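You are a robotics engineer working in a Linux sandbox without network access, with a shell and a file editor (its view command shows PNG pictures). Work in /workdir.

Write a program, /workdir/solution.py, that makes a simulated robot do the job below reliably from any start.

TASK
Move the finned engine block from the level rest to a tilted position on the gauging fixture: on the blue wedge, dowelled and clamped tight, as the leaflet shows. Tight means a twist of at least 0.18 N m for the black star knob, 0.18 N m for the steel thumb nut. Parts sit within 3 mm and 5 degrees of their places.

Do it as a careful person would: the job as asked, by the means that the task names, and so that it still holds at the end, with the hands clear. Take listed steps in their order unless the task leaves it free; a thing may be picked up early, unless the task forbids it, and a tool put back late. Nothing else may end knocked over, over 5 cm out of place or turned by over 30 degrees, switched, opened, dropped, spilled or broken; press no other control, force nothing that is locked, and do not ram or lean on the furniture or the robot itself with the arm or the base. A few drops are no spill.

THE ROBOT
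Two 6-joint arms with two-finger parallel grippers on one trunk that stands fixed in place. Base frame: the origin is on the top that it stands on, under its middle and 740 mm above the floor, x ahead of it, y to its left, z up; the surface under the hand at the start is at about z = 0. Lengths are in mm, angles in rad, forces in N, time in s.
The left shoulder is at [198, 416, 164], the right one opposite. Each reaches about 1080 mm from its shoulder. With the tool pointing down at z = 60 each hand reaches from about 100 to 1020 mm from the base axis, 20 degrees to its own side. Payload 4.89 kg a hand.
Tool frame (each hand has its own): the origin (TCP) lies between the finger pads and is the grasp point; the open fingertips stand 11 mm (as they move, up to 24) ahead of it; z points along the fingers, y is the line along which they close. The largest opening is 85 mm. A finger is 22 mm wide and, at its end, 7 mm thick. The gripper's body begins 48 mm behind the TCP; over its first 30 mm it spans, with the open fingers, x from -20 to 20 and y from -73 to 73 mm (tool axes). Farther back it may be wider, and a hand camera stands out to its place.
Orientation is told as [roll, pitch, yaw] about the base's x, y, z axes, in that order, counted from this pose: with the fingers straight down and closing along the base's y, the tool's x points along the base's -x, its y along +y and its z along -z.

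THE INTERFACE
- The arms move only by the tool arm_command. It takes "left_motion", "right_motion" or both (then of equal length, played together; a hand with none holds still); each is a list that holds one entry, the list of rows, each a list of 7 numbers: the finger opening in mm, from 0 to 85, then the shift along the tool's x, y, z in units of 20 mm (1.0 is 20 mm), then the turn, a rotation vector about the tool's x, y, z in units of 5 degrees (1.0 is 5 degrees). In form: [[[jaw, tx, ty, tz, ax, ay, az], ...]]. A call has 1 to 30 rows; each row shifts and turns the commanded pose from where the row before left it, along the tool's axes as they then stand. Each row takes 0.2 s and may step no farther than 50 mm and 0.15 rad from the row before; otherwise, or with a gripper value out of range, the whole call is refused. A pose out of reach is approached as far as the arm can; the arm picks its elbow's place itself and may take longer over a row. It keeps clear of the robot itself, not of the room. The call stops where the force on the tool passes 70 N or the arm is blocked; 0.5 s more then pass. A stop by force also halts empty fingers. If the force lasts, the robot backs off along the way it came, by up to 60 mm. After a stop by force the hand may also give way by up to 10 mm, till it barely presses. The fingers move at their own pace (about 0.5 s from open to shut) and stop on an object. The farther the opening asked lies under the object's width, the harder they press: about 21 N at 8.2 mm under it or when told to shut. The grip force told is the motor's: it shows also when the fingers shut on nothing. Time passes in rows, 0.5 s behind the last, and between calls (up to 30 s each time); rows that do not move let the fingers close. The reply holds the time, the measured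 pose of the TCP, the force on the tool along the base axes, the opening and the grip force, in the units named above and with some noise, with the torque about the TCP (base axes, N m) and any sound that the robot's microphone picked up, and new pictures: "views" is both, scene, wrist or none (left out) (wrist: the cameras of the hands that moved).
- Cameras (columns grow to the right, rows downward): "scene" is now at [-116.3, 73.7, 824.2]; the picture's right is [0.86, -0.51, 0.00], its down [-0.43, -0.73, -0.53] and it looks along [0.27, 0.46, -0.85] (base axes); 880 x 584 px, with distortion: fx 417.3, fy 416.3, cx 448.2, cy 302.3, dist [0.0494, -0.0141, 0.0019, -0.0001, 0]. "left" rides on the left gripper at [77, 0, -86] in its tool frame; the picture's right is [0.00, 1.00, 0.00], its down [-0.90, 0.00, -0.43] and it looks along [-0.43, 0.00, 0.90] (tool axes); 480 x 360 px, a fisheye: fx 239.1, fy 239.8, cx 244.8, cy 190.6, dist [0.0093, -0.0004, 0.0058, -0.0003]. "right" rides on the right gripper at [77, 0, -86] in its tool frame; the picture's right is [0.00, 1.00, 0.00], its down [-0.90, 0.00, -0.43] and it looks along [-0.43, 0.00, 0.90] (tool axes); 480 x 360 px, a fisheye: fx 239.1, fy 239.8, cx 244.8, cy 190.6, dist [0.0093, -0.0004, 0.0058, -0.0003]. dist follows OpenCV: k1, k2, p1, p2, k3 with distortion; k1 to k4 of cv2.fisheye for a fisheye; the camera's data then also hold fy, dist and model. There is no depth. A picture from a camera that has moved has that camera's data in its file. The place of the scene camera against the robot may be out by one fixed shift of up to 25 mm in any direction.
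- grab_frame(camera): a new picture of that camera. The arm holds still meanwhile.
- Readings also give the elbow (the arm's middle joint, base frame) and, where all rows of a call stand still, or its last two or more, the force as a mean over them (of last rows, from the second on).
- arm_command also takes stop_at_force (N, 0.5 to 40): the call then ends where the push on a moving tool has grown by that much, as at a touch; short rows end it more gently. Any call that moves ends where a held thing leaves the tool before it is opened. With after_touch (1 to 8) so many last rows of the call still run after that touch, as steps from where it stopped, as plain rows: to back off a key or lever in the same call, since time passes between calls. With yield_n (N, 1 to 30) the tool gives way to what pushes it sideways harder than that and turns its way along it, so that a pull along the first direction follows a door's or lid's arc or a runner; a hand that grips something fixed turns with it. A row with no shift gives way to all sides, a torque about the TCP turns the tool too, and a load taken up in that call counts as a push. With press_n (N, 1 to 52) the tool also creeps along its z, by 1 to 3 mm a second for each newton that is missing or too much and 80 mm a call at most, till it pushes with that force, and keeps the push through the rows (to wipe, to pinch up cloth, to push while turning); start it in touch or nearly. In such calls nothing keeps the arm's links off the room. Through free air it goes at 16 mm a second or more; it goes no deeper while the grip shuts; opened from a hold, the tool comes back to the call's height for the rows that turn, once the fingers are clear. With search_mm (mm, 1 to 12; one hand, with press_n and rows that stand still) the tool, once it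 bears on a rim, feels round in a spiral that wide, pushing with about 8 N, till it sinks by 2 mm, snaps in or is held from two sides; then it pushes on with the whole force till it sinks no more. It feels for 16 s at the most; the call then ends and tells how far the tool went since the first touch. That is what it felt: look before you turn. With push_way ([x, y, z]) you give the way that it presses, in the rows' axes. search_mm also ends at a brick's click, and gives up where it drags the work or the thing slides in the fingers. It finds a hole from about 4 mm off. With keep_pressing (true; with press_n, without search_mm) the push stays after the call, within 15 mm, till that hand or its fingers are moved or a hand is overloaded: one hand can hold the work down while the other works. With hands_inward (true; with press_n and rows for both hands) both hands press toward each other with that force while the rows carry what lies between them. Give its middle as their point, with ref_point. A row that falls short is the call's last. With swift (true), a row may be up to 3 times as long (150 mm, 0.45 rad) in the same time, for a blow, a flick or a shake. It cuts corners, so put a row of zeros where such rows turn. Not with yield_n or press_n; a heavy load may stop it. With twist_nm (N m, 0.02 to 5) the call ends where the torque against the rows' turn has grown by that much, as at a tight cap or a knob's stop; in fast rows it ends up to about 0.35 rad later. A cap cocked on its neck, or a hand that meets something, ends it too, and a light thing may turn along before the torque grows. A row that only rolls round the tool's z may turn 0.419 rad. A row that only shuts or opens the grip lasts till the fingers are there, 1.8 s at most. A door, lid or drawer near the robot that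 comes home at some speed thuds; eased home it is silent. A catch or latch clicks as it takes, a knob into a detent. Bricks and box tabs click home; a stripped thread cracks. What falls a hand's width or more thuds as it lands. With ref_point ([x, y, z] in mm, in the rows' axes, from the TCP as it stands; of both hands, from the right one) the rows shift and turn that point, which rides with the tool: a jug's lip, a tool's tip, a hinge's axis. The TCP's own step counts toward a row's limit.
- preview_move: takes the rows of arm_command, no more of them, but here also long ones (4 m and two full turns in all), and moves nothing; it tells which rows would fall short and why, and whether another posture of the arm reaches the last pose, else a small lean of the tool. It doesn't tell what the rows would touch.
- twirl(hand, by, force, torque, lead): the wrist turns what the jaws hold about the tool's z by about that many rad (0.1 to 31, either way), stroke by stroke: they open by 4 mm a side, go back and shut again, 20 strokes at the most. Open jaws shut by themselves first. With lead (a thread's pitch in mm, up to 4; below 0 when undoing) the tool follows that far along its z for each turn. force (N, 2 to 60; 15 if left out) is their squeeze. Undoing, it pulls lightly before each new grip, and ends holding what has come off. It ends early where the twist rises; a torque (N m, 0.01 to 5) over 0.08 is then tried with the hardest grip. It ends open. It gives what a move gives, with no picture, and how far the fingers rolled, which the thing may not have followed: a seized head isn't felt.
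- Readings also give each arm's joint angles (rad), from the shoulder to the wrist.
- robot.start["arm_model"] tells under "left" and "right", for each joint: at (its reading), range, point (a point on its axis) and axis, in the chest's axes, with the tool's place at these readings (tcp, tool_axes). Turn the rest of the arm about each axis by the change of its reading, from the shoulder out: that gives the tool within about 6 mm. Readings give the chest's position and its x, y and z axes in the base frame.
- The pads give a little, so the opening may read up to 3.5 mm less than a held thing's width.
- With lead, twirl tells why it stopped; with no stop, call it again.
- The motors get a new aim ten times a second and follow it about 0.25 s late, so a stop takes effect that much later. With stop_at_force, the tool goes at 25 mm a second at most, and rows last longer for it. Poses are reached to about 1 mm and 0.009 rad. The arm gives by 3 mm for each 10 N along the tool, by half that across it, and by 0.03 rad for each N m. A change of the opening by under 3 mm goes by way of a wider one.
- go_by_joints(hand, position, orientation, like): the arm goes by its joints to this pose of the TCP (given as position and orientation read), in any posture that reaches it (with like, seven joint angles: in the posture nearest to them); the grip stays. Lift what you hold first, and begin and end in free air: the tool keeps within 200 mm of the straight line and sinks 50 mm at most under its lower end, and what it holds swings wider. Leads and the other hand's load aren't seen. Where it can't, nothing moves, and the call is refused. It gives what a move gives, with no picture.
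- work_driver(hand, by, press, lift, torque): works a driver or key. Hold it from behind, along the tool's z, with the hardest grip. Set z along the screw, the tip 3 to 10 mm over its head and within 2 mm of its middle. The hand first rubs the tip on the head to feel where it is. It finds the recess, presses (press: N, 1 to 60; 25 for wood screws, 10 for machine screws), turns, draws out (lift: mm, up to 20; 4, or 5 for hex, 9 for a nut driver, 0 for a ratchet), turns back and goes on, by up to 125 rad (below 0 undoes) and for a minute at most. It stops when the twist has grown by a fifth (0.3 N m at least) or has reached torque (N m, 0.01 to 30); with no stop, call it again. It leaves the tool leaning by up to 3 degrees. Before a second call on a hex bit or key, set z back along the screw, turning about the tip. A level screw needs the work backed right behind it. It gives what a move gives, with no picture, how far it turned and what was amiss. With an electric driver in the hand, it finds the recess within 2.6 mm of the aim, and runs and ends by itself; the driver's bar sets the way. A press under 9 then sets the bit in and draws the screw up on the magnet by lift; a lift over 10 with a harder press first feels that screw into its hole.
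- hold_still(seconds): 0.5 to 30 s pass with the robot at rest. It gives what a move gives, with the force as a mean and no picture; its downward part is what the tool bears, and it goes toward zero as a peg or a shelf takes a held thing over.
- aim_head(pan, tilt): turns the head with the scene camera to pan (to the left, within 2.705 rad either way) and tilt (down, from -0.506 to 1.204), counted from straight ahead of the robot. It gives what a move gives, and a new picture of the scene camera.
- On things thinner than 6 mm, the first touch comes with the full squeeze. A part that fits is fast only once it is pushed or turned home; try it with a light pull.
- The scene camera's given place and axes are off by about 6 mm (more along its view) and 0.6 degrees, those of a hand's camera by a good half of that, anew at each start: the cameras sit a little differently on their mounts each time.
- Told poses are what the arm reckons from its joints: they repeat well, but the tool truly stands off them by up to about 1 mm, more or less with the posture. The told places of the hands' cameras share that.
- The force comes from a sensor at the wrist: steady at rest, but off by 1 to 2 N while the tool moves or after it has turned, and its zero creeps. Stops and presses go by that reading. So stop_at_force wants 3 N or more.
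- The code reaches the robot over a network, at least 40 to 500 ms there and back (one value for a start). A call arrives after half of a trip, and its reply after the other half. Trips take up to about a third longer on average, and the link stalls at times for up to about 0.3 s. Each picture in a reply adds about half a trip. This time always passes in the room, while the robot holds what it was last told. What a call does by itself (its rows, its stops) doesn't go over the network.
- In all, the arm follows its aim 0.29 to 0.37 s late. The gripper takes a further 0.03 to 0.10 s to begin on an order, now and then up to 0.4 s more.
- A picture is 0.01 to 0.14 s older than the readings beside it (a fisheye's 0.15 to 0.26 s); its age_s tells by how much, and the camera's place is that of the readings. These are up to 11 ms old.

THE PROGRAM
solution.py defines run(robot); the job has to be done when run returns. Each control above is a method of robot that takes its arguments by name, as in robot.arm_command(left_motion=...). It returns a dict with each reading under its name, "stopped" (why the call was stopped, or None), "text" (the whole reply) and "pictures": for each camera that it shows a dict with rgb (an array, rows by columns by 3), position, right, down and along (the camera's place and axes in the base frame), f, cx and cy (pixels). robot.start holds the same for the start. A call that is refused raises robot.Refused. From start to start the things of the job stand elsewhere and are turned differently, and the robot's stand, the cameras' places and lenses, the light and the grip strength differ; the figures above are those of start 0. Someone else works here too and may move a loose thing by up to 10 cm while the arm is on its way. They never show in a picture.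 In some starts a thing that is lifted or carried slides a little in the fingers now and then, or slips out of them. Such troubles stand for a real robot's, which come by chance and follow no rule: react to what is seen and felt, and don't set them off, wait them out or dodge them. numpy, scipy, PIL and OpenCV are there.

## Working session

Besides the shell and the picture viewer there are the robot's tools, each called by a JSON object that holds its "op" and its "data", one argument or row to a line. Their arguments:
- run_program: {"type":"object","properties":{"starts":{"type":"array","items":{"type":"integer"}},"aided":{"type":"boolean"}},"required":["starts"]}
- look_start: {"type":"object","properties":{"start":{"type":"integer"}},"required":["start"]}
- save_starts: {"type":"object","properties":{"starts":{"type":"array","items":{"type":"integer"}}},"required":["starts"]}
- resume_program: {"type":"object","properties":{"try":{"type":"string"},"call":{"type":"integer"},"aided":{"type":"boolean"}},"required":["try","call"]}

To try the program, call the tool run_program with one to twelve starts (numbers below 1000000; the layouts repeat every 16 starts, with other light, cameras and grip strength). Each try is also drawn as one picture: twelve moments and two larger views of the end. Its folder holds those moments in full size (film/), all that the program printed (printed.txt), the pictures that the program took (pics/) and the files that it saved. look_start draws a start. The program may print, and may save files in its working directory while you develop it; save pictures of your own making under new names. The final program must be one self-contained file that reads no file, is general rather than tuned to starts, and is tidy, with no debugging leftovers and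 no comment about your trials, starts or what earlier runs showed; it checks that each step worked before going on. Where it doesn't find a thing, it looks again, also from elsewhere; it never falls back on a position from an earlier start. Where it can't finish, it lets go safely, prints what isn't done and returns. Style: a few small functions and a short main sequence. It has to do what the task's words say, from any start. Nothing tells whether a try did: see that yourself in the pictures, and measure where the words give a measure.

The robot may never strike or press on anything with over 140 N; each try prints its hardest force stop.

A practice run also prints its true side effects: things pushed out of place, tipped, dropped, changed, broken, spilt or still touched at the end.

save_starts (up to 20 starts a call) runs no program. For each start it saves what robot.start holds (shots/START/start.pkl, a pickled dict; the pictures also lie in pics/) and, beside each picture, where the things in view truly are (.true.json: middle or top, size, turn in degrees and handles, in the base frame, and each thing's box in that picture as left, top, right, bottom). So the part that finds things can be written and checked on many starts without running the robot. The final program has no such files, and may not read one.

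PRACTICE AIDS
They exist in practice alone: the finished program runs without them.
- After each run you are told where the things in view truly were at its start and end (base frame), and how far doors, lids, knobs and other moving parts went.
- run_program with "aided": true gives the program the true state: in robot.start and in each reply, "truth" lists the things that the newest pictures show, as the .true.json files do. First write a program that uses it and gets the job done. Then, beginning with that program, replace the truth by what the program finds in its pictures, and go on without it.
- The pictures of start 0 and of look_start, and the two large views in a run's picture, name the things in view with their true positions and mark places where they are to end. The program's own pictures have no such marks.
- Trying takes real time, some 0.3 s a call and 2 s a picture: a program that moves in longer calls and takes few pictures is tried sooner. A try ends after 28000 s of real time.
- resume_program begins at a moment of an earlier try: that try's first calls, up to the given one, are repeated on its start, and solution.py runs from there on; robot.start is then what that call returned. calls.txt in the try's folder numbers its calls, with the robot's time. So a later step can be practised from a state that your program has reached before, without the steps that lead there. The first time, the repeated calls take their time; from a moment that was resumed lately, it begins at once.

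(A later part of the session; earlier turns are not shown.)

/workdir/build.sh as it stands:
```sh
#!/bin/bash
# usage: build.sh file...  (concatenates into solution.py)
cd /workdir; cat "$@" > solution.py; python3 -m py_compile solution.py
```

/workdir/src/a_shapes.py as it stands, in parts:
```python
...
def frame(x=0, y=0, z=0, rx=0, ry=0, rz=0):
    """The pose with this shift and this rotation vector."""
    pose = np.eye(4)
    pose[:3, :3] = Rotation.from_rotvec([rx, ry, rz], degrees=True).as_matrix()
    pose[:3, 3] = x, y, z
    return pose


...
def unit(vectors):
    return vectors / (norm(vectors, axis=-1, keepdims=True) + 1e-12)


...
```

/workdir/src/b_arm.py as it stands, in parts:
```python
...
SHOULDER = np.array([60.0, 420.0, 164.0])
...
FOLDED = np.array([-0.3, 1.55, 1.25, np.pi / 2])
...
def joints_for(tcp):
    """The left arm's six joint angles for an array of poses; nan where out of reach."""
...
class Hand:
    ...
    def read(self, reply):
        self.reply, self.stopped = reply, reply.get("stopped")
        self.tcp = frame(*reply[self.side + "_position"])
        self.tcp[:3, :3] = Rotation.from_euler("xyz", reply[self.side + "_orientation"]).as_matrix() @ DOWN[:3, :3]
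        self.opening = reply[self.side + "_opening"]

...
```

```bash
cd /workdir && ls && cat src/a_shapes.py
```

```text
__pycache__
build.sh
crops.py
exp
geo.py
lib.py
mont.py
off.py
pics
runs
shots
solution.py
src
start0
summ.py
vis.py
"""Set the finned engine block up on the blue wedge of the gauging fixture.

Lengths are in mm and angles in degrees, but for joint angles (rad). Poses are 4 x 4 matrices.
"""
from dataclasses import dataclass, field

import cv2
import numpy as np
from numpy.linalg import inv, norm
from scipy.spatial.transform import Rotation

# ---------------------------------------------------------------- poses

EYE = np.eye(4)
DOWN = np.diag([-1.0, 1.0, -1.0, 1.0])
UP = np.array([0.0, 0.0, 1.0])


class Trouble(Exception):
    """A step did not work."""


def frame(x=0, y=0, z=0, rx=0, ry=0, rz=0):
    """The pose with this shift and this rotation vector."""
    pose = np.eye(4)
    pose[:3, :3] = Rotation.from_rotvec([rx, ry, rz], degrees=True).as_matrix()
    pose[:3, 3] = x, y, z
    return pose


def numbers(pose):
    """The shift and rotation vector of a pose."""
    return np.r_[pose[:3, 3], Rotation.from_matrix(pose[:3, :3]).as_rotvec(degrees=True)]


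def put(pose, points):
    return points @ pose[..., :3, :3].swapaxes(-1, -2) + pose[..., None, :3, 3]


def unit(vectors):
    return vectors / (norm(vectors, axis=-1, keepdims=True) + 1e-12)


def angle(a, b):
    return np.degrees(np.arccos(np.clip(unit(a) @ unit(b), -1, 1)))


def line(start, end, mm=20, degrees=6):
    """Evenly spaced poses from just after start up to end."""
    step = numbers(inv(start) @ end)
    count = int(max(norm(step[:3]) / mm, norm(step[3:]) / degrees)) + 1
    return np.array([start @ frame(*step * k / count) for k in range(1, count + 1)])


# ---------------------------------------------------------------- shapes

def ring(radius, z, x=0, y=0, corners=20):
    turn = np.linspace(0, 2 * np.pi, corners, endpoint=False)
    radius = radius * 2 / (1 + np.cos(np.pi / corners))
    return np.c_[x + radius * np.cos(turn), y + radius * np.sin(turn), np.full(corners, z)]


def oblong(x0, x1, half, z, y=0):
    return np.array([[x0, y - half, z], [x1, y - half, z], [x1, y + half, z], [x0, y + half, z]], float)


class Shape:
    """Convex solids, and points on the edges that a camera sees of them."""

    def __init__(self):
        self.solids, self.corners = [], []
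        self.edges = np.zeros((0, 13))

    def edge(self, a, b, normal, other, sharp):
        """Each row: a point, its tangent, the two faces' normals, and whether it shows off the outline."""
        count = max(1, round(norm(b - a) / 3))
        points = a + (b - a) * (np.arange(count)[:, None] + 0.5) / count
        rest = np.tile(np.r_[unit(b - a), normal, other, sharp], (count, 1))
        self.edges = np.vstack([self.edges, np.c_[points, rest]])

    def mark(self, outline, at=EYE, facing=1):
        """A hole's rim or a label's border on a face that looks along z."""
        outline, normal = put(at, outline), facing * at[:3, 2]
        for a, b in zip(outline, np.roll(outline, -1, 0)):
            self.edge(a, b, normal, normal, True)

    def solid(self, low, high, at=EYE, rims="ss", sides=True):
        """The solid between two anticlockwise outlines; each rim is sharp (s), rounded (r) or unseen (-)."""
        low, high = put(at, low), put(at, high)
        walls = unit(np.cross(np.roll(low, -1, 0) - low, high - low))
        lids = [sign * unit(np.cross(o[1] - o[0], o[2] - o[1])) for sign, o in ((-1, low), (1, high))]
        normals = np.vstack([walls, *lids])
        self.solids.append(np.c_[normals, -(normals * np.vstack([low, low[0], high[0]])).sum(1)])
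        self.corners.append(np.vstack([low, high]))
        for i, wall in enumerate(walls):
            for outline, lid, rim in zip((low, high), lids, rims):
                if rim != "-":
                    self.edge(outline[i], outline[(i + 1) % len(low)], wall, lid, rim == "s")
            if sides:
                self.edge(low[i], high[i], wall, walls[i - 1], wall @ walls[i - 1] < 0.7)

    def box(self, x0, x1, half, z0, z1, **how):
        self.solid(oblong(x0, x1, half, z0), oblong(x0, x1, half, z1), **how)

    def drum(self, radius, z0, z1, x=0, y=0, **how):
        self.solid(ring(radius, z0, x, y), ring(radius, z1, x, y), **how)

    def pin(self, radius, z0, z1, tip_radius, z2, x=0, at=EYE):
        self.drum(radius, z0, z1, x, at=at, rims="sr")
        self.solid(ring(radius, z1, x), ring(tip_radius, z2, x), at, rims="-s")

    def distance(self, points, within=40):
        """How far points are from the solids at least, told only up to `within`."""
        result = np.full(len(points), float(within))
        for planes, corners in zip(self.solids, self.corners):
            outside = norm(points - np.clip(points, corners.min(0), corners.max(0)), axis=1)
            near = outside < result
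            gap = (points[near] @ planes[:, :3].T + planes[:, 3]).max(1)
            result[near] = np.minimum(result[near], np.maximum(gap, outside[near]))
        return result


PLATE_TOP, STUD_X, STUD_TOP = 16, 160, 37
FACE = frame(70, 0, 44, ry=20)
DOWEL_X, LONG_STUD, BLOCK_TOP = 39, 99.5, 78


def fixture_shape():
    """The origin is on the table under the TILT pin; x runs toward the stud."""
    shape = Shape()
    shape.box(-180, 220, 60, 0, PLATE_TOP - 1.5, rims="-r")
    shape.box(-178.5, 218.5, 58.5, 0, PLATE_TOP, rims="--", sides=False)
    shape.box(-155, -55, 28, PLATE_TOP, 24)
    shape.pin(6, PLATE_TOP, 29.5, 3, 36)
    shape.pin(4, PLATE_TOP, STUD_TOP - 1, 3, STUD_TOP, STUD_X)
    for x in (-66, -144):
        shape.pin(6, 24, 31.5, 3, 38, x)
    for x in (-166, 206):
        for y in (-46, 46):
            shape.mark(ring(8, PLATE_TOP + 1, x, y))
            shape.drum(6, PLATE_TOP, PLATE_TOP + 6, x, y, rims="--", sides=False)
    shape.mark(oblong(44.3, 95, 6.3, PLATE_TOP, -45.8))
    shape.mark(oblong(-127.7, -80.7, 6.3, PLATE_TOP, -45.8))
    return shape


def wedge_shape(face=FACE):
    """The origin is at the foot of the large hole; x runs toward the small one."""
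    shape = Shape()
    shape.box(-12.5, 176, 28, 0, 8)
    shape.box(-54, 54, 28, -14, 0, at=face, rims="rs")
    shape.solid(oblong(16, 107, 28, 8), put(face, oblong(-53, 53, 28, -14)), rims="--", sides=False)
    shape.pin(4, 0, LONG_STUD - 1, 3, LONG_STUD, at=face)
    shape.mark(ring(6.4, 8))
    shape.mark(ring(4.5, 8, STUD_X))
    for x in (-DOWEL_X, DOWEL_X):
        shape.mark(ring(6.3, 0, x), face)
    return shape


def block_shape():
    shape = Shape()
    quarter = np.radians(np.linspace(0, 90, 5))
    corner = np.c_[17.2 + 10.6 * np.cos(quarter), 17.2 + 10.6 * np.sin(quarter), 0 * quarter]
    fin = np.vstack([put(frame(rz=turn), corner) for turn in range(0, 360, 90)])
    shape.box(-50, 50, 28, 0, 10)
    shape.box(-27.5, 27.5, 24.5, 10, 36)
    shape.solid(fin + 39 * UP, fin + BLOCK_TOP * UP, rims="-s")
    shape.mark(ring(19.4, BLOCK_TOP))
    shape.mark(ring(19.4, 0), facing=-1)
    for side in (-1, 1):
        shape.mark(ring(6.4, 10, side * DOWEL_X))
        shape.mark(ring(6.4, 0, side * DOWEL_X), facing=-1)
        shape.mark(ring(7.6, 27), frame(z=23.5, rx=90 * side))
        for y in (-20.6, 20.6):
            shape.mark(ring(2.4, BLOCK_TOP, side * 20.6, y, 10))
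    return shape


def collar_shape(boss, radius, height, hole):
    """A bored round on a boss, as the thumb nut and the clamp disc are."""
    shape = Shape()
    shape.drum(boss, 0, 5, rims="s-")
    shape.drum(radius, 5, height)
    shape.mark(ring(hole, height))
    shape.mark(ring(hole, 0), facing=-1)
    return shape


def knob_shape():
    shape = Shape()
    shape.drum(10, 0, 14, rims="s-")
    shape.drum(18, 14, 26.5)
    return shape


def dowel_shape():
    shape = Shape()
    shape.drum(6, 4, 32, rims="rr")
    shape.solid(ring(6, 32), ring(4, 36), rims="-s")
    shape.solid(ring(4, 0), ring(6, 4), rims="s-")
    return shape
```

```bash
cd /workdir && cat src/b_arm.py
```

```text
# ---------------------------------------------------------------- the arm's geometry

SHOULDER = np.array([60.0, 420.0, 164.0])
UPPER_ARM, FOREARM, WRIST_SIDE, WRIST_AHEAD, WRIST_TO_TCP = 425.0, 392.2, 133.8, 100.0, 242.1
JOINT_LOW = np.array([-2.6, -0.85, 0.3, 0.0, 0.35, -2.95])
JOINT_HIGH = np.array([2.0, 1.5, 2.74, 4.0, 2.8, 2.95])
FOLDED = np.array([-0.3, 1.55, 1.25, np.pi / 2])
MIRROR = np.diag([1.0, -1.0, 1.0, 1.0])
HEAD_POLE = (np.array([[-60.0, 0, 0]]), np.array([[-60.0, 0, 900]]), 80)
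HAND_HULL = np.array([[0, y, -7, 28] for y in (-42, 0, 42)] + [[0, y, -50, 24] for y in (-66, -22, 22, 66)]
                     + [[74, 0, -107, 36], [37, 0, -107, 36], [0, 0, -91, 65], [0, 0, -142, 65]], float)


def dot(a, b):
    return (a * b).sum(-1, keepdims=True)


def arm_plane(swing):
    """The level unit vectors along the arm and toward the side that its links are set off to."""
    ahead = np.concatenate([np.cos(swing), -np.sin(swing), 0 * swing], -1)
    return ahead, np.cross(ahead, UP)


def joints_for(tcp):
    """The left arm's six joint angles for an array of poses; nan where out of reach."""
    x, z = tcp[..., :3, 0], tcp[..., :3, 2]
    wrist = tcp[..., :3, 3] - WRIST_TO_TCP * z - SHOULDER
    with np.errstate(invalid="ignore"):
        offset = np.arcsin(WRIST_SIDE / norm(wrist[..., :2], axis=-1, keepdims=True))
        swing = -np.arctan2(wrist[..., 1:2], wrist[..., :1]) - offset
        ahead, side = arm_plane(swing)
        pitch = np.arctan2(-dot(z, ahead), -z[..., 2:])
        link = np.cos(pitch) * ahead - np.sin(pitch) * UP
        out, high = dot(wrist - WRIST_AHEAD * link, ahead), dot(wrist - WRIST_AHEAD * link, UP)
        elbow = np.arccos((out ** 2 + high ** 2 - UPPER_ARM ** 2 - FOREARM ** 2) / (2 * UPPER_ARM * FOREARM))
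        lift = np.arctan2(out, high) - np.arctan2(FOREARM * np.sin(elbow), UPPER_ARM + FOREARM * np.cos(elbow))
        roll = np.arctan2(dot(np.cross(link, x), z), -dot(link, x))
        return np.concatenate([swing, lift, elbow, lift + elbow - pitch, np.arccos(dot(z, side)), roll], -1)


def skeleton(joints):
    """The TCP poses for an array of joint angles, with the sideways axis, the elbow and the first wrist joint."""
    swing, lift, bend, tip, tilt, roll = np.split(joints, 6, -1)
    ahead, side = arm_plane(swing)
    elbow = SHOULDER + UPPER_ARM * (np.sin(lift) * ahead + np.cos(lift) * UP)
    wrist = elbow + FOREARM * (np.sin(lift + bend) * ahead + np.cos(lift + bend) * UP)
    link = np.cos(lift + bend - tip) * ahead - np.sin(lift + bend - tip) * UP
    z = np.sin(tilt) * np.cross(link, side) + np.cos(tilt) * side
    x = np.sin(roll) * np.cross(z, link) - np.cos(roll) * link
    tcp = np.tile(EYE, (len(joints), 1, 1))
    place = wrist + WRIST_SIDE * side + WRIST_AHEAD * link + WRIST_TO_TCP * z
    tcp[:, :3] = np.stack([x, np.cross(z, x), z, place], -1)
    return tcp, side, elbow, wrist


def fingertip(opening):
    """How far the fingertips stand ahead of the TCP."""
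    return np.sqrt(57.15 ** 2 - (opening / 2 - 4.9) ** 2) - 32.5


def hand_balls(opening):
    """Balls (x, y, z, radius) that fill the gripper and its camera."""
    tip, half = fingertip(opening), opening / 2
    finger = [[x, half + 3.5, tip - back, 3.6] for x in (-7.8, 0, 7.8) for back in (3.3, 10, 17, 24, 31)]
    for x in (-7, 7):
        finger += [[x, half + 9, tip - 30, 7], [x, half + 12, tip - 43, 11], [x, half + 20, tip - 55, 12],
                   [x, half / 2 + 36, tip / 2 - 50, 13], [x, half / 3 + 46, -68, 13], [0, 4 * abs(x), -70, 22]]
    body = [[0, 0, -68, 20], [0, 0, -105, 40], [0, 0, -140, 42], [0, 0, -190, 45], [0, 0, -242, 58],
            [78, 0, -97, 26], [48, 0, -115, 24]]
    return np.vstack([finger, np.array(finger) * [1, -1, 1, 1], body])


def carried(tcp, balls):
    """Balls given in the tool's frame, at each of an array of poses."""
    return np.dstack([put(tcp, balls[:, :3]), np.tile(balls[:, 3], (len(tcp), 1))])


def strung(start, end, radius, count):
    """Balls along a link, at each of an array of poses."""
    centres = np.linspace(start, end, count, axis=1)
    return np.dstack([centres, np.full(centres.shape[:2], radius)])


def links(joints):
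    """The arm's links as (start, end, radius), from its foot to its hand, for an array of joint angles."""
    tcp, side, elbow, wrist = skeleton(joints)
    shoulder, hand = SHOULDER + 0 * side, put(tcp, np.array([[0, 0, -WRIST_TO_TCP], [20, 0, -50]]))
    return [(shoulder * [1, 1, 0], shoulder + 17 * UP, 75), (shoulder, shoulder + 158 * side, 60),
            (shoulder + 138 * side, elbow + 138 * side, 52), (elbow, wrist, 50),
            (wrist, wrist + WRIST_SIDE * side, 58), (hand[:, 0], hand[:, 1], 85)]


def link_gap(balls, obstacles):
    """The least distance of the balls from the links, at each pose."""
    gaps = []
    for start, end, radius in obstacles:
        along, away = (end - start)[:, None], balls[..., :3] - start[:, None]
        nearest = along * np.clip(dot(away, along) / dot(along, along), 0, 1)
        gaps.append((norm(away - nearest, axis=-1) - balls[..., 3] - radius).min(1))
    return np.min(gaps, 0)


def room_gap(balls, things):
    """The least distance of the balls from the things, at each pose."""
    centres, radii = balls[..., :3].reshape(-1, 3), balls[..., 3].ravel()
    gaps = np.full(len(radii), 25.0)
    for shape, pose in things:
        gaps = np.minimum(gaps, shape.distance(put(inv(pose), centres), 90) - radii)
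    return gaps.reshape(balls.shape[:2]).min(1)


def joint_path(stations):
    """Poses, half a row apart, along straight lines in joint space through the stations."""
    path = []
    for start, end in zip(stations, stations[1:]):
        coarse = skeleton(np.linspace(start, end, 9))[0]
        steps = np.array([numbers(inv(a) @ b) for a, b in zip(coarse, coarse[1:])])
        count = int(8 * max(norm(steps[:, :3], axis=1).max() / 35, norm(steps[:, 3:], axis=1).max() / 7.5)) + 1
        path.append(skeleton(np.linspace(start, end, 2 * count + 1)[1:])[0])
    return np.concatenate(path)


def detours(start, goal):
    """Lists of joint angles to go by way of, from the most direct to the most roundabout."""
    yield []
    for height in (80, 130, 180, 240, 320):
        raised = [frame(z=max(0, height - end[2, 3])) @ end for end in (start, goal)]
        outward = [frame(*90 * unit((end[:3, 3] - SHOULDER) * [1, 1, 0])) @ end for end in raised]
        raised, outward = joints_for(np.array(raised)), joints_for(np.array(outward))
        yield from (raised, outward, [raised[0], *outward, raised[1]])
    yield [raised[0], *(np.r_[end[0], FOLDED, end[5]] for end in raised), raised[1]]


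# ---------------------------------------------------------------- moving

class Hand:
    """One of the robot's arms, with its latest readings. The right one is reckoned as the left one's mirror image."""

    def __init__(self, robot, side):
        self.robot, self.side, self.jaw, self.other = robot, side, 85.0, None
        self.flip = EYE if side == "left" else MIRROR
        self.read(robot.start)

    def read(self, reply):
        self.reply, self.stopped = reply, reply.get("stopped")
        self.tcp = frame(*reply[self.side + "_position"])
        self.tcp[:3, :3] = Rotation.from_euler("xyz", reply[self.side + "_orientation"]).as_matrix() @ DOWN[:3, :3]
        self.opening = reply[self.side + "_opening"]

    def joints(self):
        return np.delete(self.reply[self.side + "_joint angles"], 2)

    def mirrored(self, poses):
        return self.flip @ poses @ self.flip

    def leeway(self, poses, opening, things, load=None):
        """The room to spare at each of an array of poses; negative where a pose can't be taken."""
        joints = joints_for(self.mirrored(poses))
        good = ((joints > JOINT_LOW) & (joints < JOINT_HIGH)).all(1)
        result = np.full(len(poses), -99.0)
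        if not good.any():
            return result
        own, tcp, flip = links(joints[good]), poses[good], np.diag(self.flip)
        hand, hull = carried(tcp, hand_balls(opening)), carried(tcp, HAND_HULL)
        if load is not None:
            hand, hull = (np.hstack([balls, carried(tcp, load)]) for balls in (hand, hull))
        arm = np.hstack([strung(*link, count) for link, count in zip(own[1:5], (4, 8, 7, 3))]) * flip
        other = [(a * [1, -1, 1], b * [1, -1, 1], radius) for a, b, radius in links(self.other.joints()[None])]
        result[good] = np.min([link_gap(np.hstack([hull * flip, strung(*own[4][:2], 66, 3)[:, :2]]), own[:3]) - 10,
                               link_gap(np.hstack([hull, arm]) * flip, [*other, HEAD_POLE]) - 10,
                               room_gap(hand, things), room_gap(arm, things) - 4,
                               np.where((hand[..., 2] - hand[..., 3]).min(1) > 1.5, 25, -1)], 0)
        return result

    def route(self, start, goal, opening, things, load=None):
        """A free way between two poses; None if there is none."""
        needed = min(15, self.leeway(np.array([start, goal]), opening, things, load).min() - 2)
        ends = self.mirrored(np.array([start, goal]))
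        for detour in detours(*ends):
            stations = np.array([joints_for(ends[0]), *detour, joints_for(ends[1])])
            if np.isfinite(stations).all():
                path = self.mirrored(joint_path(stations))
                if self.leeway(path, opening, things, load).min() > needed:
                    return path[1::2]
        return None

    def play(self, poses, jaws=None, **options):
        """Go through the poses, one row each; tells whether nothing stopped the hand."""
        steps = [numbers(inv(a) @ b) for a, b in zip([self.tcp, *poses], poses)]
        rows = [[float(jaw), *(step[:3] / 20).tolist(), *(step[3:] / 5).tolist()]
                for jaw, step in zip(jaws or [self.jaw] * len(steps), steps)]
        for first in range(0, len(rows), 30):
            self.read(self.robot.arm_command(**{self.side + "_motion": [rows[first:first + 30]]}, **options))
            if self.stopped:
                return False
        return True

    def slide(self, goal, mm=20, **options):
        return self.play(line(self.tcp, goal, mm), **options)

    def set_jaw(self, opening):
        self.jaw = float(np.clip(opening, 0, 85))
        self.play([self.tcp])

    def snap(self):
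        return self.robot.grab_frame(camera=self.side)["pictures"][self.side]
```

```bash
cd /workdir && cat src/c_fit.py && cat off.py && cat exp/common.py && cat exp/m1.py && cat exp/m2.py
```

```text
# ---------------------------------------------------------------- measuring in pictures

class View:
    """A picture of the hand camera; `mount` is the camera's true place against its told one."""

    mount = EYE

    def __init__(self, picture, tcp, opening):
        self.picture, self.tcp = picture, tcp
        self.told = frame(*picture["position"])
        self.told[:3, :3] = Rotation.from_matrix(np.transpose([picture[k] for k in ("right", "down", "along")])).as_matrix()
        self.image = np.log(cv2.GaussianBlur(picture["rgb"].astype(np.float32), (0, 0), 0.6) + 25)
        self.free = np.zeros(self.image.shape[:2], np.uint8)
        cv2.circle(self.free, (round(picture["cx"]), round(picture["cy"])), 262, 1, -1)
        for piece in finger_pieces(opening):
            cv2.fillConvexPoly(self.free, cv2.convexHull(self.project(put(tcp, piece)).round().astype(np.int32)), 0)
        self.free = cv2.erode(self.free, np.ones((5, 5), np.uint8), borderValue=0)

    def camera(self):
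        return self.told @ self.mount

    def project(self, points, nudge=EYE):
        x, y, z = put(inv(self.camera() @ nudge).astype(points.dtype), points).T
        radius, lens = np.hypot(x, y) + 1e-6, self.picture
        slant = np.minimum(np.arctan2(radius, z), 1.5)
        scale = slant * np.polyval(np.float32([*lens["dist"][::-1], 1]), slant ** 2) / radius
        return np.c_[lens["f"] * scale * x + lens["cx"], lens["fy"] * scale * y + lens["cy"]]

    def shows(self, pixels):
        column, row = np.clip(pixels.round().astype(int), 0, np.array(self.free.shape[::-1]) - 1).T
        return self.free[row, column] > 0


def finger_pieces(opening):
    """Clouds of points whose hulls cover the fingers and the palm in the hand camera's picture."""
    tip, half = fingertip(opening), opening / 2
    pad = [(11, half, tip), (11, half + 8, tip), (11, half, tip - 38), (8, half + 15, tip - 22), (8, half + 15, tip - 38)]
    knuckle = [(20, half + 1, tip - 37), (20, half + 30, tip - 41), (20, 5, -62), (20, 22, -62)]
    link = [(14, half + 12, tip - 41), (14, half + 34, tip - 43), (14, half / 2 + 58, -58), (14, half / 2 + 50, -75), (14, 22, -70)]
    palm = [(22, -40, -55), (22, 40, -55), (22, 40, -90), (22, -40, -90)]
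    return [np.vstack([np.array(piece) * [1, side, 1], np.array(piece) * [-1, side, 1]])
            for piece in (pad, knuckle, link, palm) for side in (-1, 1)]


def hidden(points, eye, things):
    """Which points lie behind one of the things, seen from the eye."""
    result = np.zeros(len(points), bool)
    for shape, pose in things:
        local = put(inv(pose), np.vstack([points, eye]))
        for planes in shape.solids:
            side = local @ planes[:, :3].T + planes[:, 3] + 0.3
            near, far = side[:-1], side[-1]
            crossing = near / (near - far + 1e-9)
            enters = np.where(near > 0, np.where(far > 0, 2, crossing), 0).max(1)
            leaves = np.where((near <= 0) & (far > 0), crossing, 1).min(1)
            result |= enters < leaves
    return result


def match_edges(view, shape, pose, others, reach):
    """The shape's edge points in view, the picture's edges next to them, their normals and their strengths."""
    eye = view.camera()[:3, 3]
    rays = put(inv(pose), eye[None]) - shape.edges[:, :3]
    one, two = (dot(rays, shape.edges[:, k:k + 3])[:, 0] > 0 for k in (6, 9))
    edges = shape.edges[np.where(shape.edges[:, 12] > 0, one | two, one != two)]
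    edges = edges[view.shows(view.project(put(pose, edges[:, :3])))]
    edges = edges[~hidden(put(pose, edges[:, :3]), eye, [(shape, pose), *others])]
    if not len(edges):
        return np.zeros((0, 3)), np.zeros((0, 2)), np.zeros((0, 2)), np.zeros(0)
    pixels = view.project(put(pose, edges[:, :3]))
    tangents = unit(view.project(put(pose, edges[:, :3] + 0.05 * edges[:, 3:6])) - pixels)
    normals = tangents[:, ::-1] * [1, -1]
    offsets = np.arange(-reach - 1, reach + 1.01, 0.5)
    across = pixels[:, None] + offsets[:, None] * normals[:, None]
    profile = sum(cv2.remap(view.image, np.float32(across + k * tangents[:, None]), None, cv2.INTER_CUBIC) for k in (-1, 0, 1))
    slope = norm(profile[:, 2:] - profile[:, :-2], axis=2) / 3
    before, middle, after = slope[:, :-2], slope[:, 1:-1], slope[:, 2:]
    peaks = middle * (middle >= before) * (middle >= after)
    best = np.arange(len(edges)), (np.sqrt(peaks) * np.exp(-0.5 * (offsets[2:-2] / reach) ** 2)).argmax(1)
    bend = np.minimum(before[best] - 2 * middle[best] + after[best], -1e-6)
    shift = offsets[2:-2][best[1]] + np.clip(0.25 * (before[best] - after[best]) / bend, -0.5, 0.5)
    return edges[:, :3], pixels + shift[:, None] * normals, normals, np.clip(peaks[best] / 0.08 - 0.25, 0, 1)


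def fit(shape, pose, views, spread, pivot=None, others=(), reaches=(6, 4, 3, 2, 1.5), calibrate=False):
    """Fit a shape's edges to the pictures; returns the pose and the share of its edges that were found there.

    `spread` tells how far the pose may be out along and about the axes of `pivot`.
    """
    pivot = frame(*pose[:3, 3]) if pivot is None else pivot
    scale = np.r_[spread, (6, 6, 6, 0.5, 0.5, 0.5) if calibrate else ()]
    guess = np.zeros(len(scale))

    def placed(guess):
        return pivot @ frame(*(guess * scale)[:6]) @ inv(pivot) @ pose, frame(*(guess * scale)[6:])

    def misses(guess):
        moved, nudge = placed(guess)
        return np.concatenate([dot(view.project(put(moved, points), nudge) - found, normals)[:, 0]
                               for view, (points, found, normals, _) in zip(views, matches)])

    for reach in reaches:
        matches = [match_edges(view, shape, placed(guess)[0], others, reach) for view in views]
        strength, miss = np.concatenate([match[3] for match in matches]), misses(guess)
        slopes = np.transpose([(misses(guess + 1e-3 * one) - miss) / 1e-3 for one in np.eye(len(guess))])
        step = 0 * guess
        for tolerance in np.geomspace(reach, reach / 4, 8):
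            weight = strength / (1 + ((miss + slopes @ step) / tolerance) ** 2) ** 2
            step = -np.linalg.solve(slopes.T * weight @ slopes + np.eye(len(guess)), slopes.T * weight @ miss + guess)
        guess = guess + step
        if calibrate:
            View.mount, guess[6:] = View.mount @ placed(guess)[1], 0
    return placed(guess)[0], float((strength * (abs(misses(guess)) < 0.8)).sum() / max(len(strength), 12))


"offline helpers"
import json,glob,sys,os,time
exec(''.join(open('/workdir/src/'+f).read() for f in sorted(os.listdir('/workdir/src')) if f[0] in os.environ.get('SRC','abc')))
np.set_printoptions(suppress=True,precision=2,linewidth=170)
from lib import CAM,CAMR
def loadv(f,opening=85):
    d=json.load(open(f.replace('.png','.json')));d['rgb']=cv2.imread(f)[:,:,::-1].copy()
    R=Rotation.from_matrix(np.transpose([d[k] for k in("right","down","along")])).as_matrix()@CAMR.T;T=np.eye(4);T[:3,:3]=R;T[:3,3]=d['position']-R@CAM
    v=View(d,T,opening);v.file=f;return v
def over(v,items,sc=2,mask=True):
    im=cv2.resize(v.picture['rgb'],None,fx=sc,fy=sc,interpolation=cv2.INTER_CUBIC)
    if mask: cv2.drawContours(im,cv2.findContours(cv2.resize(v.free,None,fx=sc,fy=sc),cv2.RETR_LIST,cv2.CHAIN_APPROX_NONE)[0],-1,(255,255,0),1)
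    for i,(s,p) in enumerate(items):
        P=match_edges(v,s,p,[t for j,t in enumerate(items) if j!=i],2)[0]
        for q in v.project(put(p,P)): cv2.circle(im,tuple(((q+.5)*sc-.5).round().astype(int)),0,(255,0,255),-1)
    return im
def tile(ims,n,f='/workdir/pics/m.png'):
    ims=list(ims);ims+=[0*ims[0]]*(-len(ims)%n);cv2.imwrite(f,np.vstack([np.hstack(ims[i:i+n]) for i in range(0,len(ims),n)])[:,:,::-1])
def eul(p): return np.r_[p[:3,3],Rotation.from_matrix(p[:3,:3]).as_euler('xyz',degrees=True)]
import time;T0=time.time()
np.set_printoptions(suppress=True,precision=2,linewidth=170)
LOG=open('log.txt','w')
def log(*a): print(*a,file=LOG,flush=True)
TABLE=Shape();TABLE.box(-900,1500,1500,-50,0,rims='--',sides=False)
WALL=Shape();WALL.solid(oblong(-2000,2000,200,0,590),oblong(-2000,2000,200,2000,590),rims='--',sides=False);WALL.solid(oblong(460,2000,200,0,400),oblong(460,2000,200,280,400),rims='--',sides=False)
FIX,WED,BLK,NUT,DISC,KNOB,DOW=fixture_shape(),wedge_shape(),block_shape(),collar_shape(9,15,18,4.5),collar_shape(18.5,25,15,4.8),knob_shape(),dowel_shape()
def st(h,tag='',A=EYE):
    r=h.reply;s=h.side
    log(tag,'t%.0f r%.0f'%(r['t'],time.time()-T0),numbers(inv(A)@h.tcp)[:3],'F',A[:3,:3].T@r[s+'_ft_force'],'M',(A[:3,:3].T@r[s+'_moment']).round(3).tolist(),'jaw',r[s+'_opening'],r[s+'_grip_force'],h.stopped or '',r.get('sound',''))
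def go(h,goal,things,load=None,jaw=None):
    p=h.route(h.tcp,goal,h.opening,things+[(TABLE,EYE),(WALL,fx)],load)
    if p is None: raise Trouble('no route %s'%numbers(goal))
    h.play(p);e=numbers(inv(goal)@h.tcp)
    log('go',len(p),e,h.stopped or '')
def park(robot):
    b=Hand(robot,'right');b.slide(frame(330,-100,380)@DOWN,40);b.slide(frame(330,-420,380,rz=-30)@DOWN,40);b.slide(frame(200,-760,380,rz=-90)@DOWN,40);log(b.reply['right_joint angles'],b.stopped)
def grip(seat,w,lean,d): return seat@frame(ry=lean)@DOWN@frame(z=d-fingertip(w))
def best(base,G,turns,w,things,up,hs=(0,15,40)):
    P=np.array([base@frame(rz=t)@G for t in turns])
    L=np.array([np.minimum(H[0].leeway(frame(*up*k)@P,w,things),H[0].leeway(frame(*up*k)@P,w+16,things)) for k in hs])
    sc=np.where(L.min(0)>1,np.minimum(L,20).sum(0)-abs(joints_for(P)[:,5]),-99);i=sc.argmax();log('best',turns[i],L[:,i],joints_for(P)[i]);return P[i]
def pick(h,T,w,things,lift=40):
    h.jaw=min(85,w+16);go(h,T@frame(z=-55),things);h.snap();h.slide(T,stop_at_force=10);h.slide(T);st(h,'down',T);h.set_jaw(0);st(h,'shut',T);G=inv(T)@h.tcp
    h.slide(frame(z=lift)@T,8);h.read(h.robot.hold_still(seconds=.5));st(h,'lifted');h.snap();return frame(G[0,3],0,G[2,3])
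def balls(shape,G):
    P=put(inv(G),np.vstack(shape.corners)[::2]);return np.c_[P,np.ones(len(P))]
def settle(h,goal,n=3):
    for i in range(n):
        h.slide(goal);log('  settle',numbers(inv(goal)@h.tcp))

def said(h): log('   >',' '.join(l for l in h.reply['text'].splitlines() if not l.startswith(('left_','right_','chest','head','t:','left joints'))))
def way(h,A): return (h.tcp[:3,:3].T@-A[:3,2]).tolist()
def insert(h,A,G,depth,press=8,search=4):
    T=A@G;rel=A@frame(*G[:3,3]);up=lambda k:A@frame(z=k)@G
    h.slide(up(depth+4),8);h.slide(up(depth+3));st(h,'over',rel);h.snap()
    h.slide(up(-3),3,stop_at_force=4);st(h,'touch',rel)
    if (inv(rel)@h.tcp)[2,3]>2 and search:
        h.play([h.tcp]*2,press_n=press,search_mm=search,push_way=way(h,A));st(h,'search',rel);said(h)
    h.snap()
def turn(h,A,deg,step=7.5,**o):
    n=int(abs(deg)/step);return h.play([A@frame(rz=deg*(k+1)/n)@inv(A)@h.tcp for k in range(n)],**o)
fx=frame(285,560,rz=-90);w0=frame(260,284,rz=-90);w1=fx@frame(z=16);n1=w1@frame(160,0,8)
def twist(h,A):
    r=h.reply;M=np.array(r[h.side+'_moment'])+np.cross((h.tcp-A)[:3,3]/1000,r[h.side+'_ft_force']);return round(float(M@A[:3,2]),3)

H=[]
def hands(robot):
    h,b=Hand(robot,'left'),Hand(robot,'right');h.other,b.other=b,h;H[:]=h,b;return h,b
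def folded(h,swing): return h.mirrored(skeleton(np.r_[swing,FOLDED,0][None])[0][0])
LEAF=Shape();LEAF.solid(oblong(-96,96,210,0),oblong(36,40,210,265),rims='--',sides=False)
def run(robot):
    h=Hand(robot,'left');park(robot)
    things=[(FIX,fx),(WED,frame(365,284,rz=-90)),(BLK,frame(384,658,rz=87))]
    G=grip(FACE@frame(z=72,rz=90),8,20,18)
    G=G@pick(h,w0@G,8,things+[(WED,w0)],60)
    go(h,frame(z=50)@w1@G,things,balls(WED,G));st(h,'hover')
    insert(h,w1,G,21)
    h.set_jaw(26);st(h,'open');h.slide(h.tcp@frame(z=-60));h.snap()
    things+=[(WED,w1)]
    n0=frame(193,894)
    G=grip(frame(z=11),30,20,5)
    T=best(n0,G,range(0,360,15),30,things,UP)
    G=G@pick(h,T,30,things+[(NUT,n0)])
    for t in range(0,360,15): log(t,leeway(np.array([n1@frame(rz=t)@G,n1@frame(z=12,rz=t)@G]),40,things),end=' ') if 0 else 0
    log([(t,leeway(np.array([n1@frame(rz=t)@G,n1@frame(z=12,rz=t)@G]),40,things).min().round()) for t in range(-60,180,15)])
    G=frame(rz=90)@G
    go(h,frame(z=30)@n1@G,things,balls(NUT,G));st(h,'hover')
    insert(h,n1,G,13,search=0)
def run(robot):
    h,b=hands(robot);h.jaw=0;things=[(FIX,fx),(WED,w1),(WED,frame(365,284,rz=-90)),(LEAF,frame(546,481,rz=-6))]
    turn(h,n1,-60,press_n=4,push_way=way(h,n1),twist_nm=.2);st(h,'first',n1);h.set_jaw(40);h.slide(h.tcp@frame(z=-50))
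    log(numbers(folded(h,0)));go(h,folded(h,0),things)
    G=grip(frame(z=12),30,0,9);P=np.array([n1@frame(rz=t)@G for t in range(0,360,10)])
    log(b.leeway(P,40,things).round(),joints_for(b.mirrored(P))[:,5])
    T=n1@frame(rz=235)@G;b.jaw=42
    go(b,T@frame(z=-130),things);b.slide(T@frame(z=-25));b.slide(T,stop_at_force=8);st(b,'down',n1);b.snap();log(b.joints())
    b.set_jaw(0);st(b,'shut',n1)
    b.read(robot.twirl(hand='right',by=1.5,force=15,torque=.4,lead=1.25));st(b,'twirl',n1);said(b);log(b.joints());b.snap()
```

```bash
cd /workdir && python3 - <<'E'
s=open('src/b_arm.py').read()
a=s.index('    yield []\n    for height in (80');b=s.index('# ---------------------------------------------------------------- moving')
s=s[:a]+'''    yield []
    raised = [[frame(z=max(0, height - end[2, 3])) @ end for end in (start, goal)] for height in (80, 130, 180, 240, 320)]
    for ends in raised:
        outward = [frame(*90 * unit((end[:3, 3] - SHOULDER) * [1, 1, 0])) @ end for end in ends]
        high, far = joints_for(np.array(ends)), joints_for(np.array(outward))
        yield from (high, far, [high[0], *far, high[1]])
    for high in joints_for(np.array(raised)):
        yield [high[0], *(np.r_[end[0], FOLDED, end[5]] for end in high), high[1]]


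'''+s[b:]
open('src/b_arm.py','w').write(s)
E
./build.sh src/a_shapes.py src/b_arm.py exp/common.py exp/m2.py; ls runs; cat runs/014_start2/calls.txt | tail -3
```

```text
002_start1
003_start15
004_start15
005_start15
006_start1
006_start10
007_start0
007_start6
008_start0
008_start6
009_start3
010_start2
011_start2
012_start2
013_start2
014_start2
120 244.5 s arm_command
121 245.9 s arm_command
122 246.0 s grab_frame
```

{"op": "resume_program", "data": {
  "try": "012_start2",
  "call": 35
}}

```text
start 2: the program crashed; ended at 70 s after 4 calls; force stops 0; side effects: none; picture: runs/015_start2/film.png
truly, at the start (base frame, mm): blue tilt wedge middle [260.0, 187.0, 50.0], turned -90.0 degrees; steel dowel middle [163.0, 714.0, 18.0], turned -36.0 degrees; steel dowel middle [195.0, 674.0, 18.0], turned 22.0 degrees; finned engine block middle [384.0, 658.0, 39.0], turned 87.0 degrees; brass clamp disc middle [205.0, 791.0, 8.0], turned 100.0 degrees; steel thumb nut middle [193.0, 894.0, 9.0], turned -135.0 degrees; black star knob middle [504.0, 749.0, 13.0], turned 162.0 degrees; hinge pin middle [385.0, -63.0, 47.0], turned -90.0 degrees; dowel holder middle [330.0, 840.0, 8.0], turned -90.0 degrees; nylon washer middle [320.0, -37.0, 21.0], turned -90.0 degrees; hinge pin middle [385.0, -167.0, 47.0], turned -90.0 degrees; nylon washer middle [320.0, -89.0, 21.0], turned -90.0 degrees; red locking cap middle [320.0, -141.0, 18.0], turned 0.0 degrees; peg board middle [320.0, -115.0, 13.0], turned -90.0 degrees; flanged bush middle [255.0, -37.0, 18.0], turned -90.0 degrees; red tilt wedge middle [365.0, 194.0, 58.0], turned -90.0 degrees
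truly, at the end (base frame, mm): blue tilt wedge middle [285.0, 462.0, 66.0], turned -90.0 degrees; steel dowel middle [163.0, 714.0, 18.0], turned -36.0 degrees; steel dowel middle [195.0, 674.0, 18.0], turned 22.0 degrees; finned engine block middle [384.0, 658.0, 39.0], turned 87.0 degrees; steel thumb nut middle [285.0, 400.0, 40.0], turned 135.0 degrees; black star knob middle [504.0, 749.0, 13.0], turned 162.0 degrees; long hinge leaf middle [250.0, -755.0, 18.0], turned 180.0 degrees; short hinge leaf middle [250.0, -625.0, 18.0], turned -180.0 degrees; long hinge bracket middle [355.0, -735.0, 20.0], turned -90.0 degrees; short hinge bracket middle [345.0, -635.0, 20.0], turned -90.0 degrees; leaflet middle [546.0, 481.0, 133.0], turned -96.0 degrees; red tilt wedge middle [365.0, 194.0, 58.0], turned -90.0 degrees
Traceback (most recent call last):
  File "solution.py", line 472, in run
    go(b,T@frame(z=-130),things);b.slide(T@frame(z=-25));b.slide(T,stop_at_force=8);st(b,'down',n1);b.snap();log(b.joints())
    ~~^^^^^^^^^^^^^^^^^^^^^^^^^^
  File "solution.py", line 426, in go
    if p is None: raise Trouble('no route %s'%numbers(goal))
                  ^^^^^^^^^^^^^^^^^^^^^^^^^^^^^^^^^^^^^^^^^^
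<run_path>.Trouble: no route [285.   400.   180.75 171.67 -54.13   0.  ]
```

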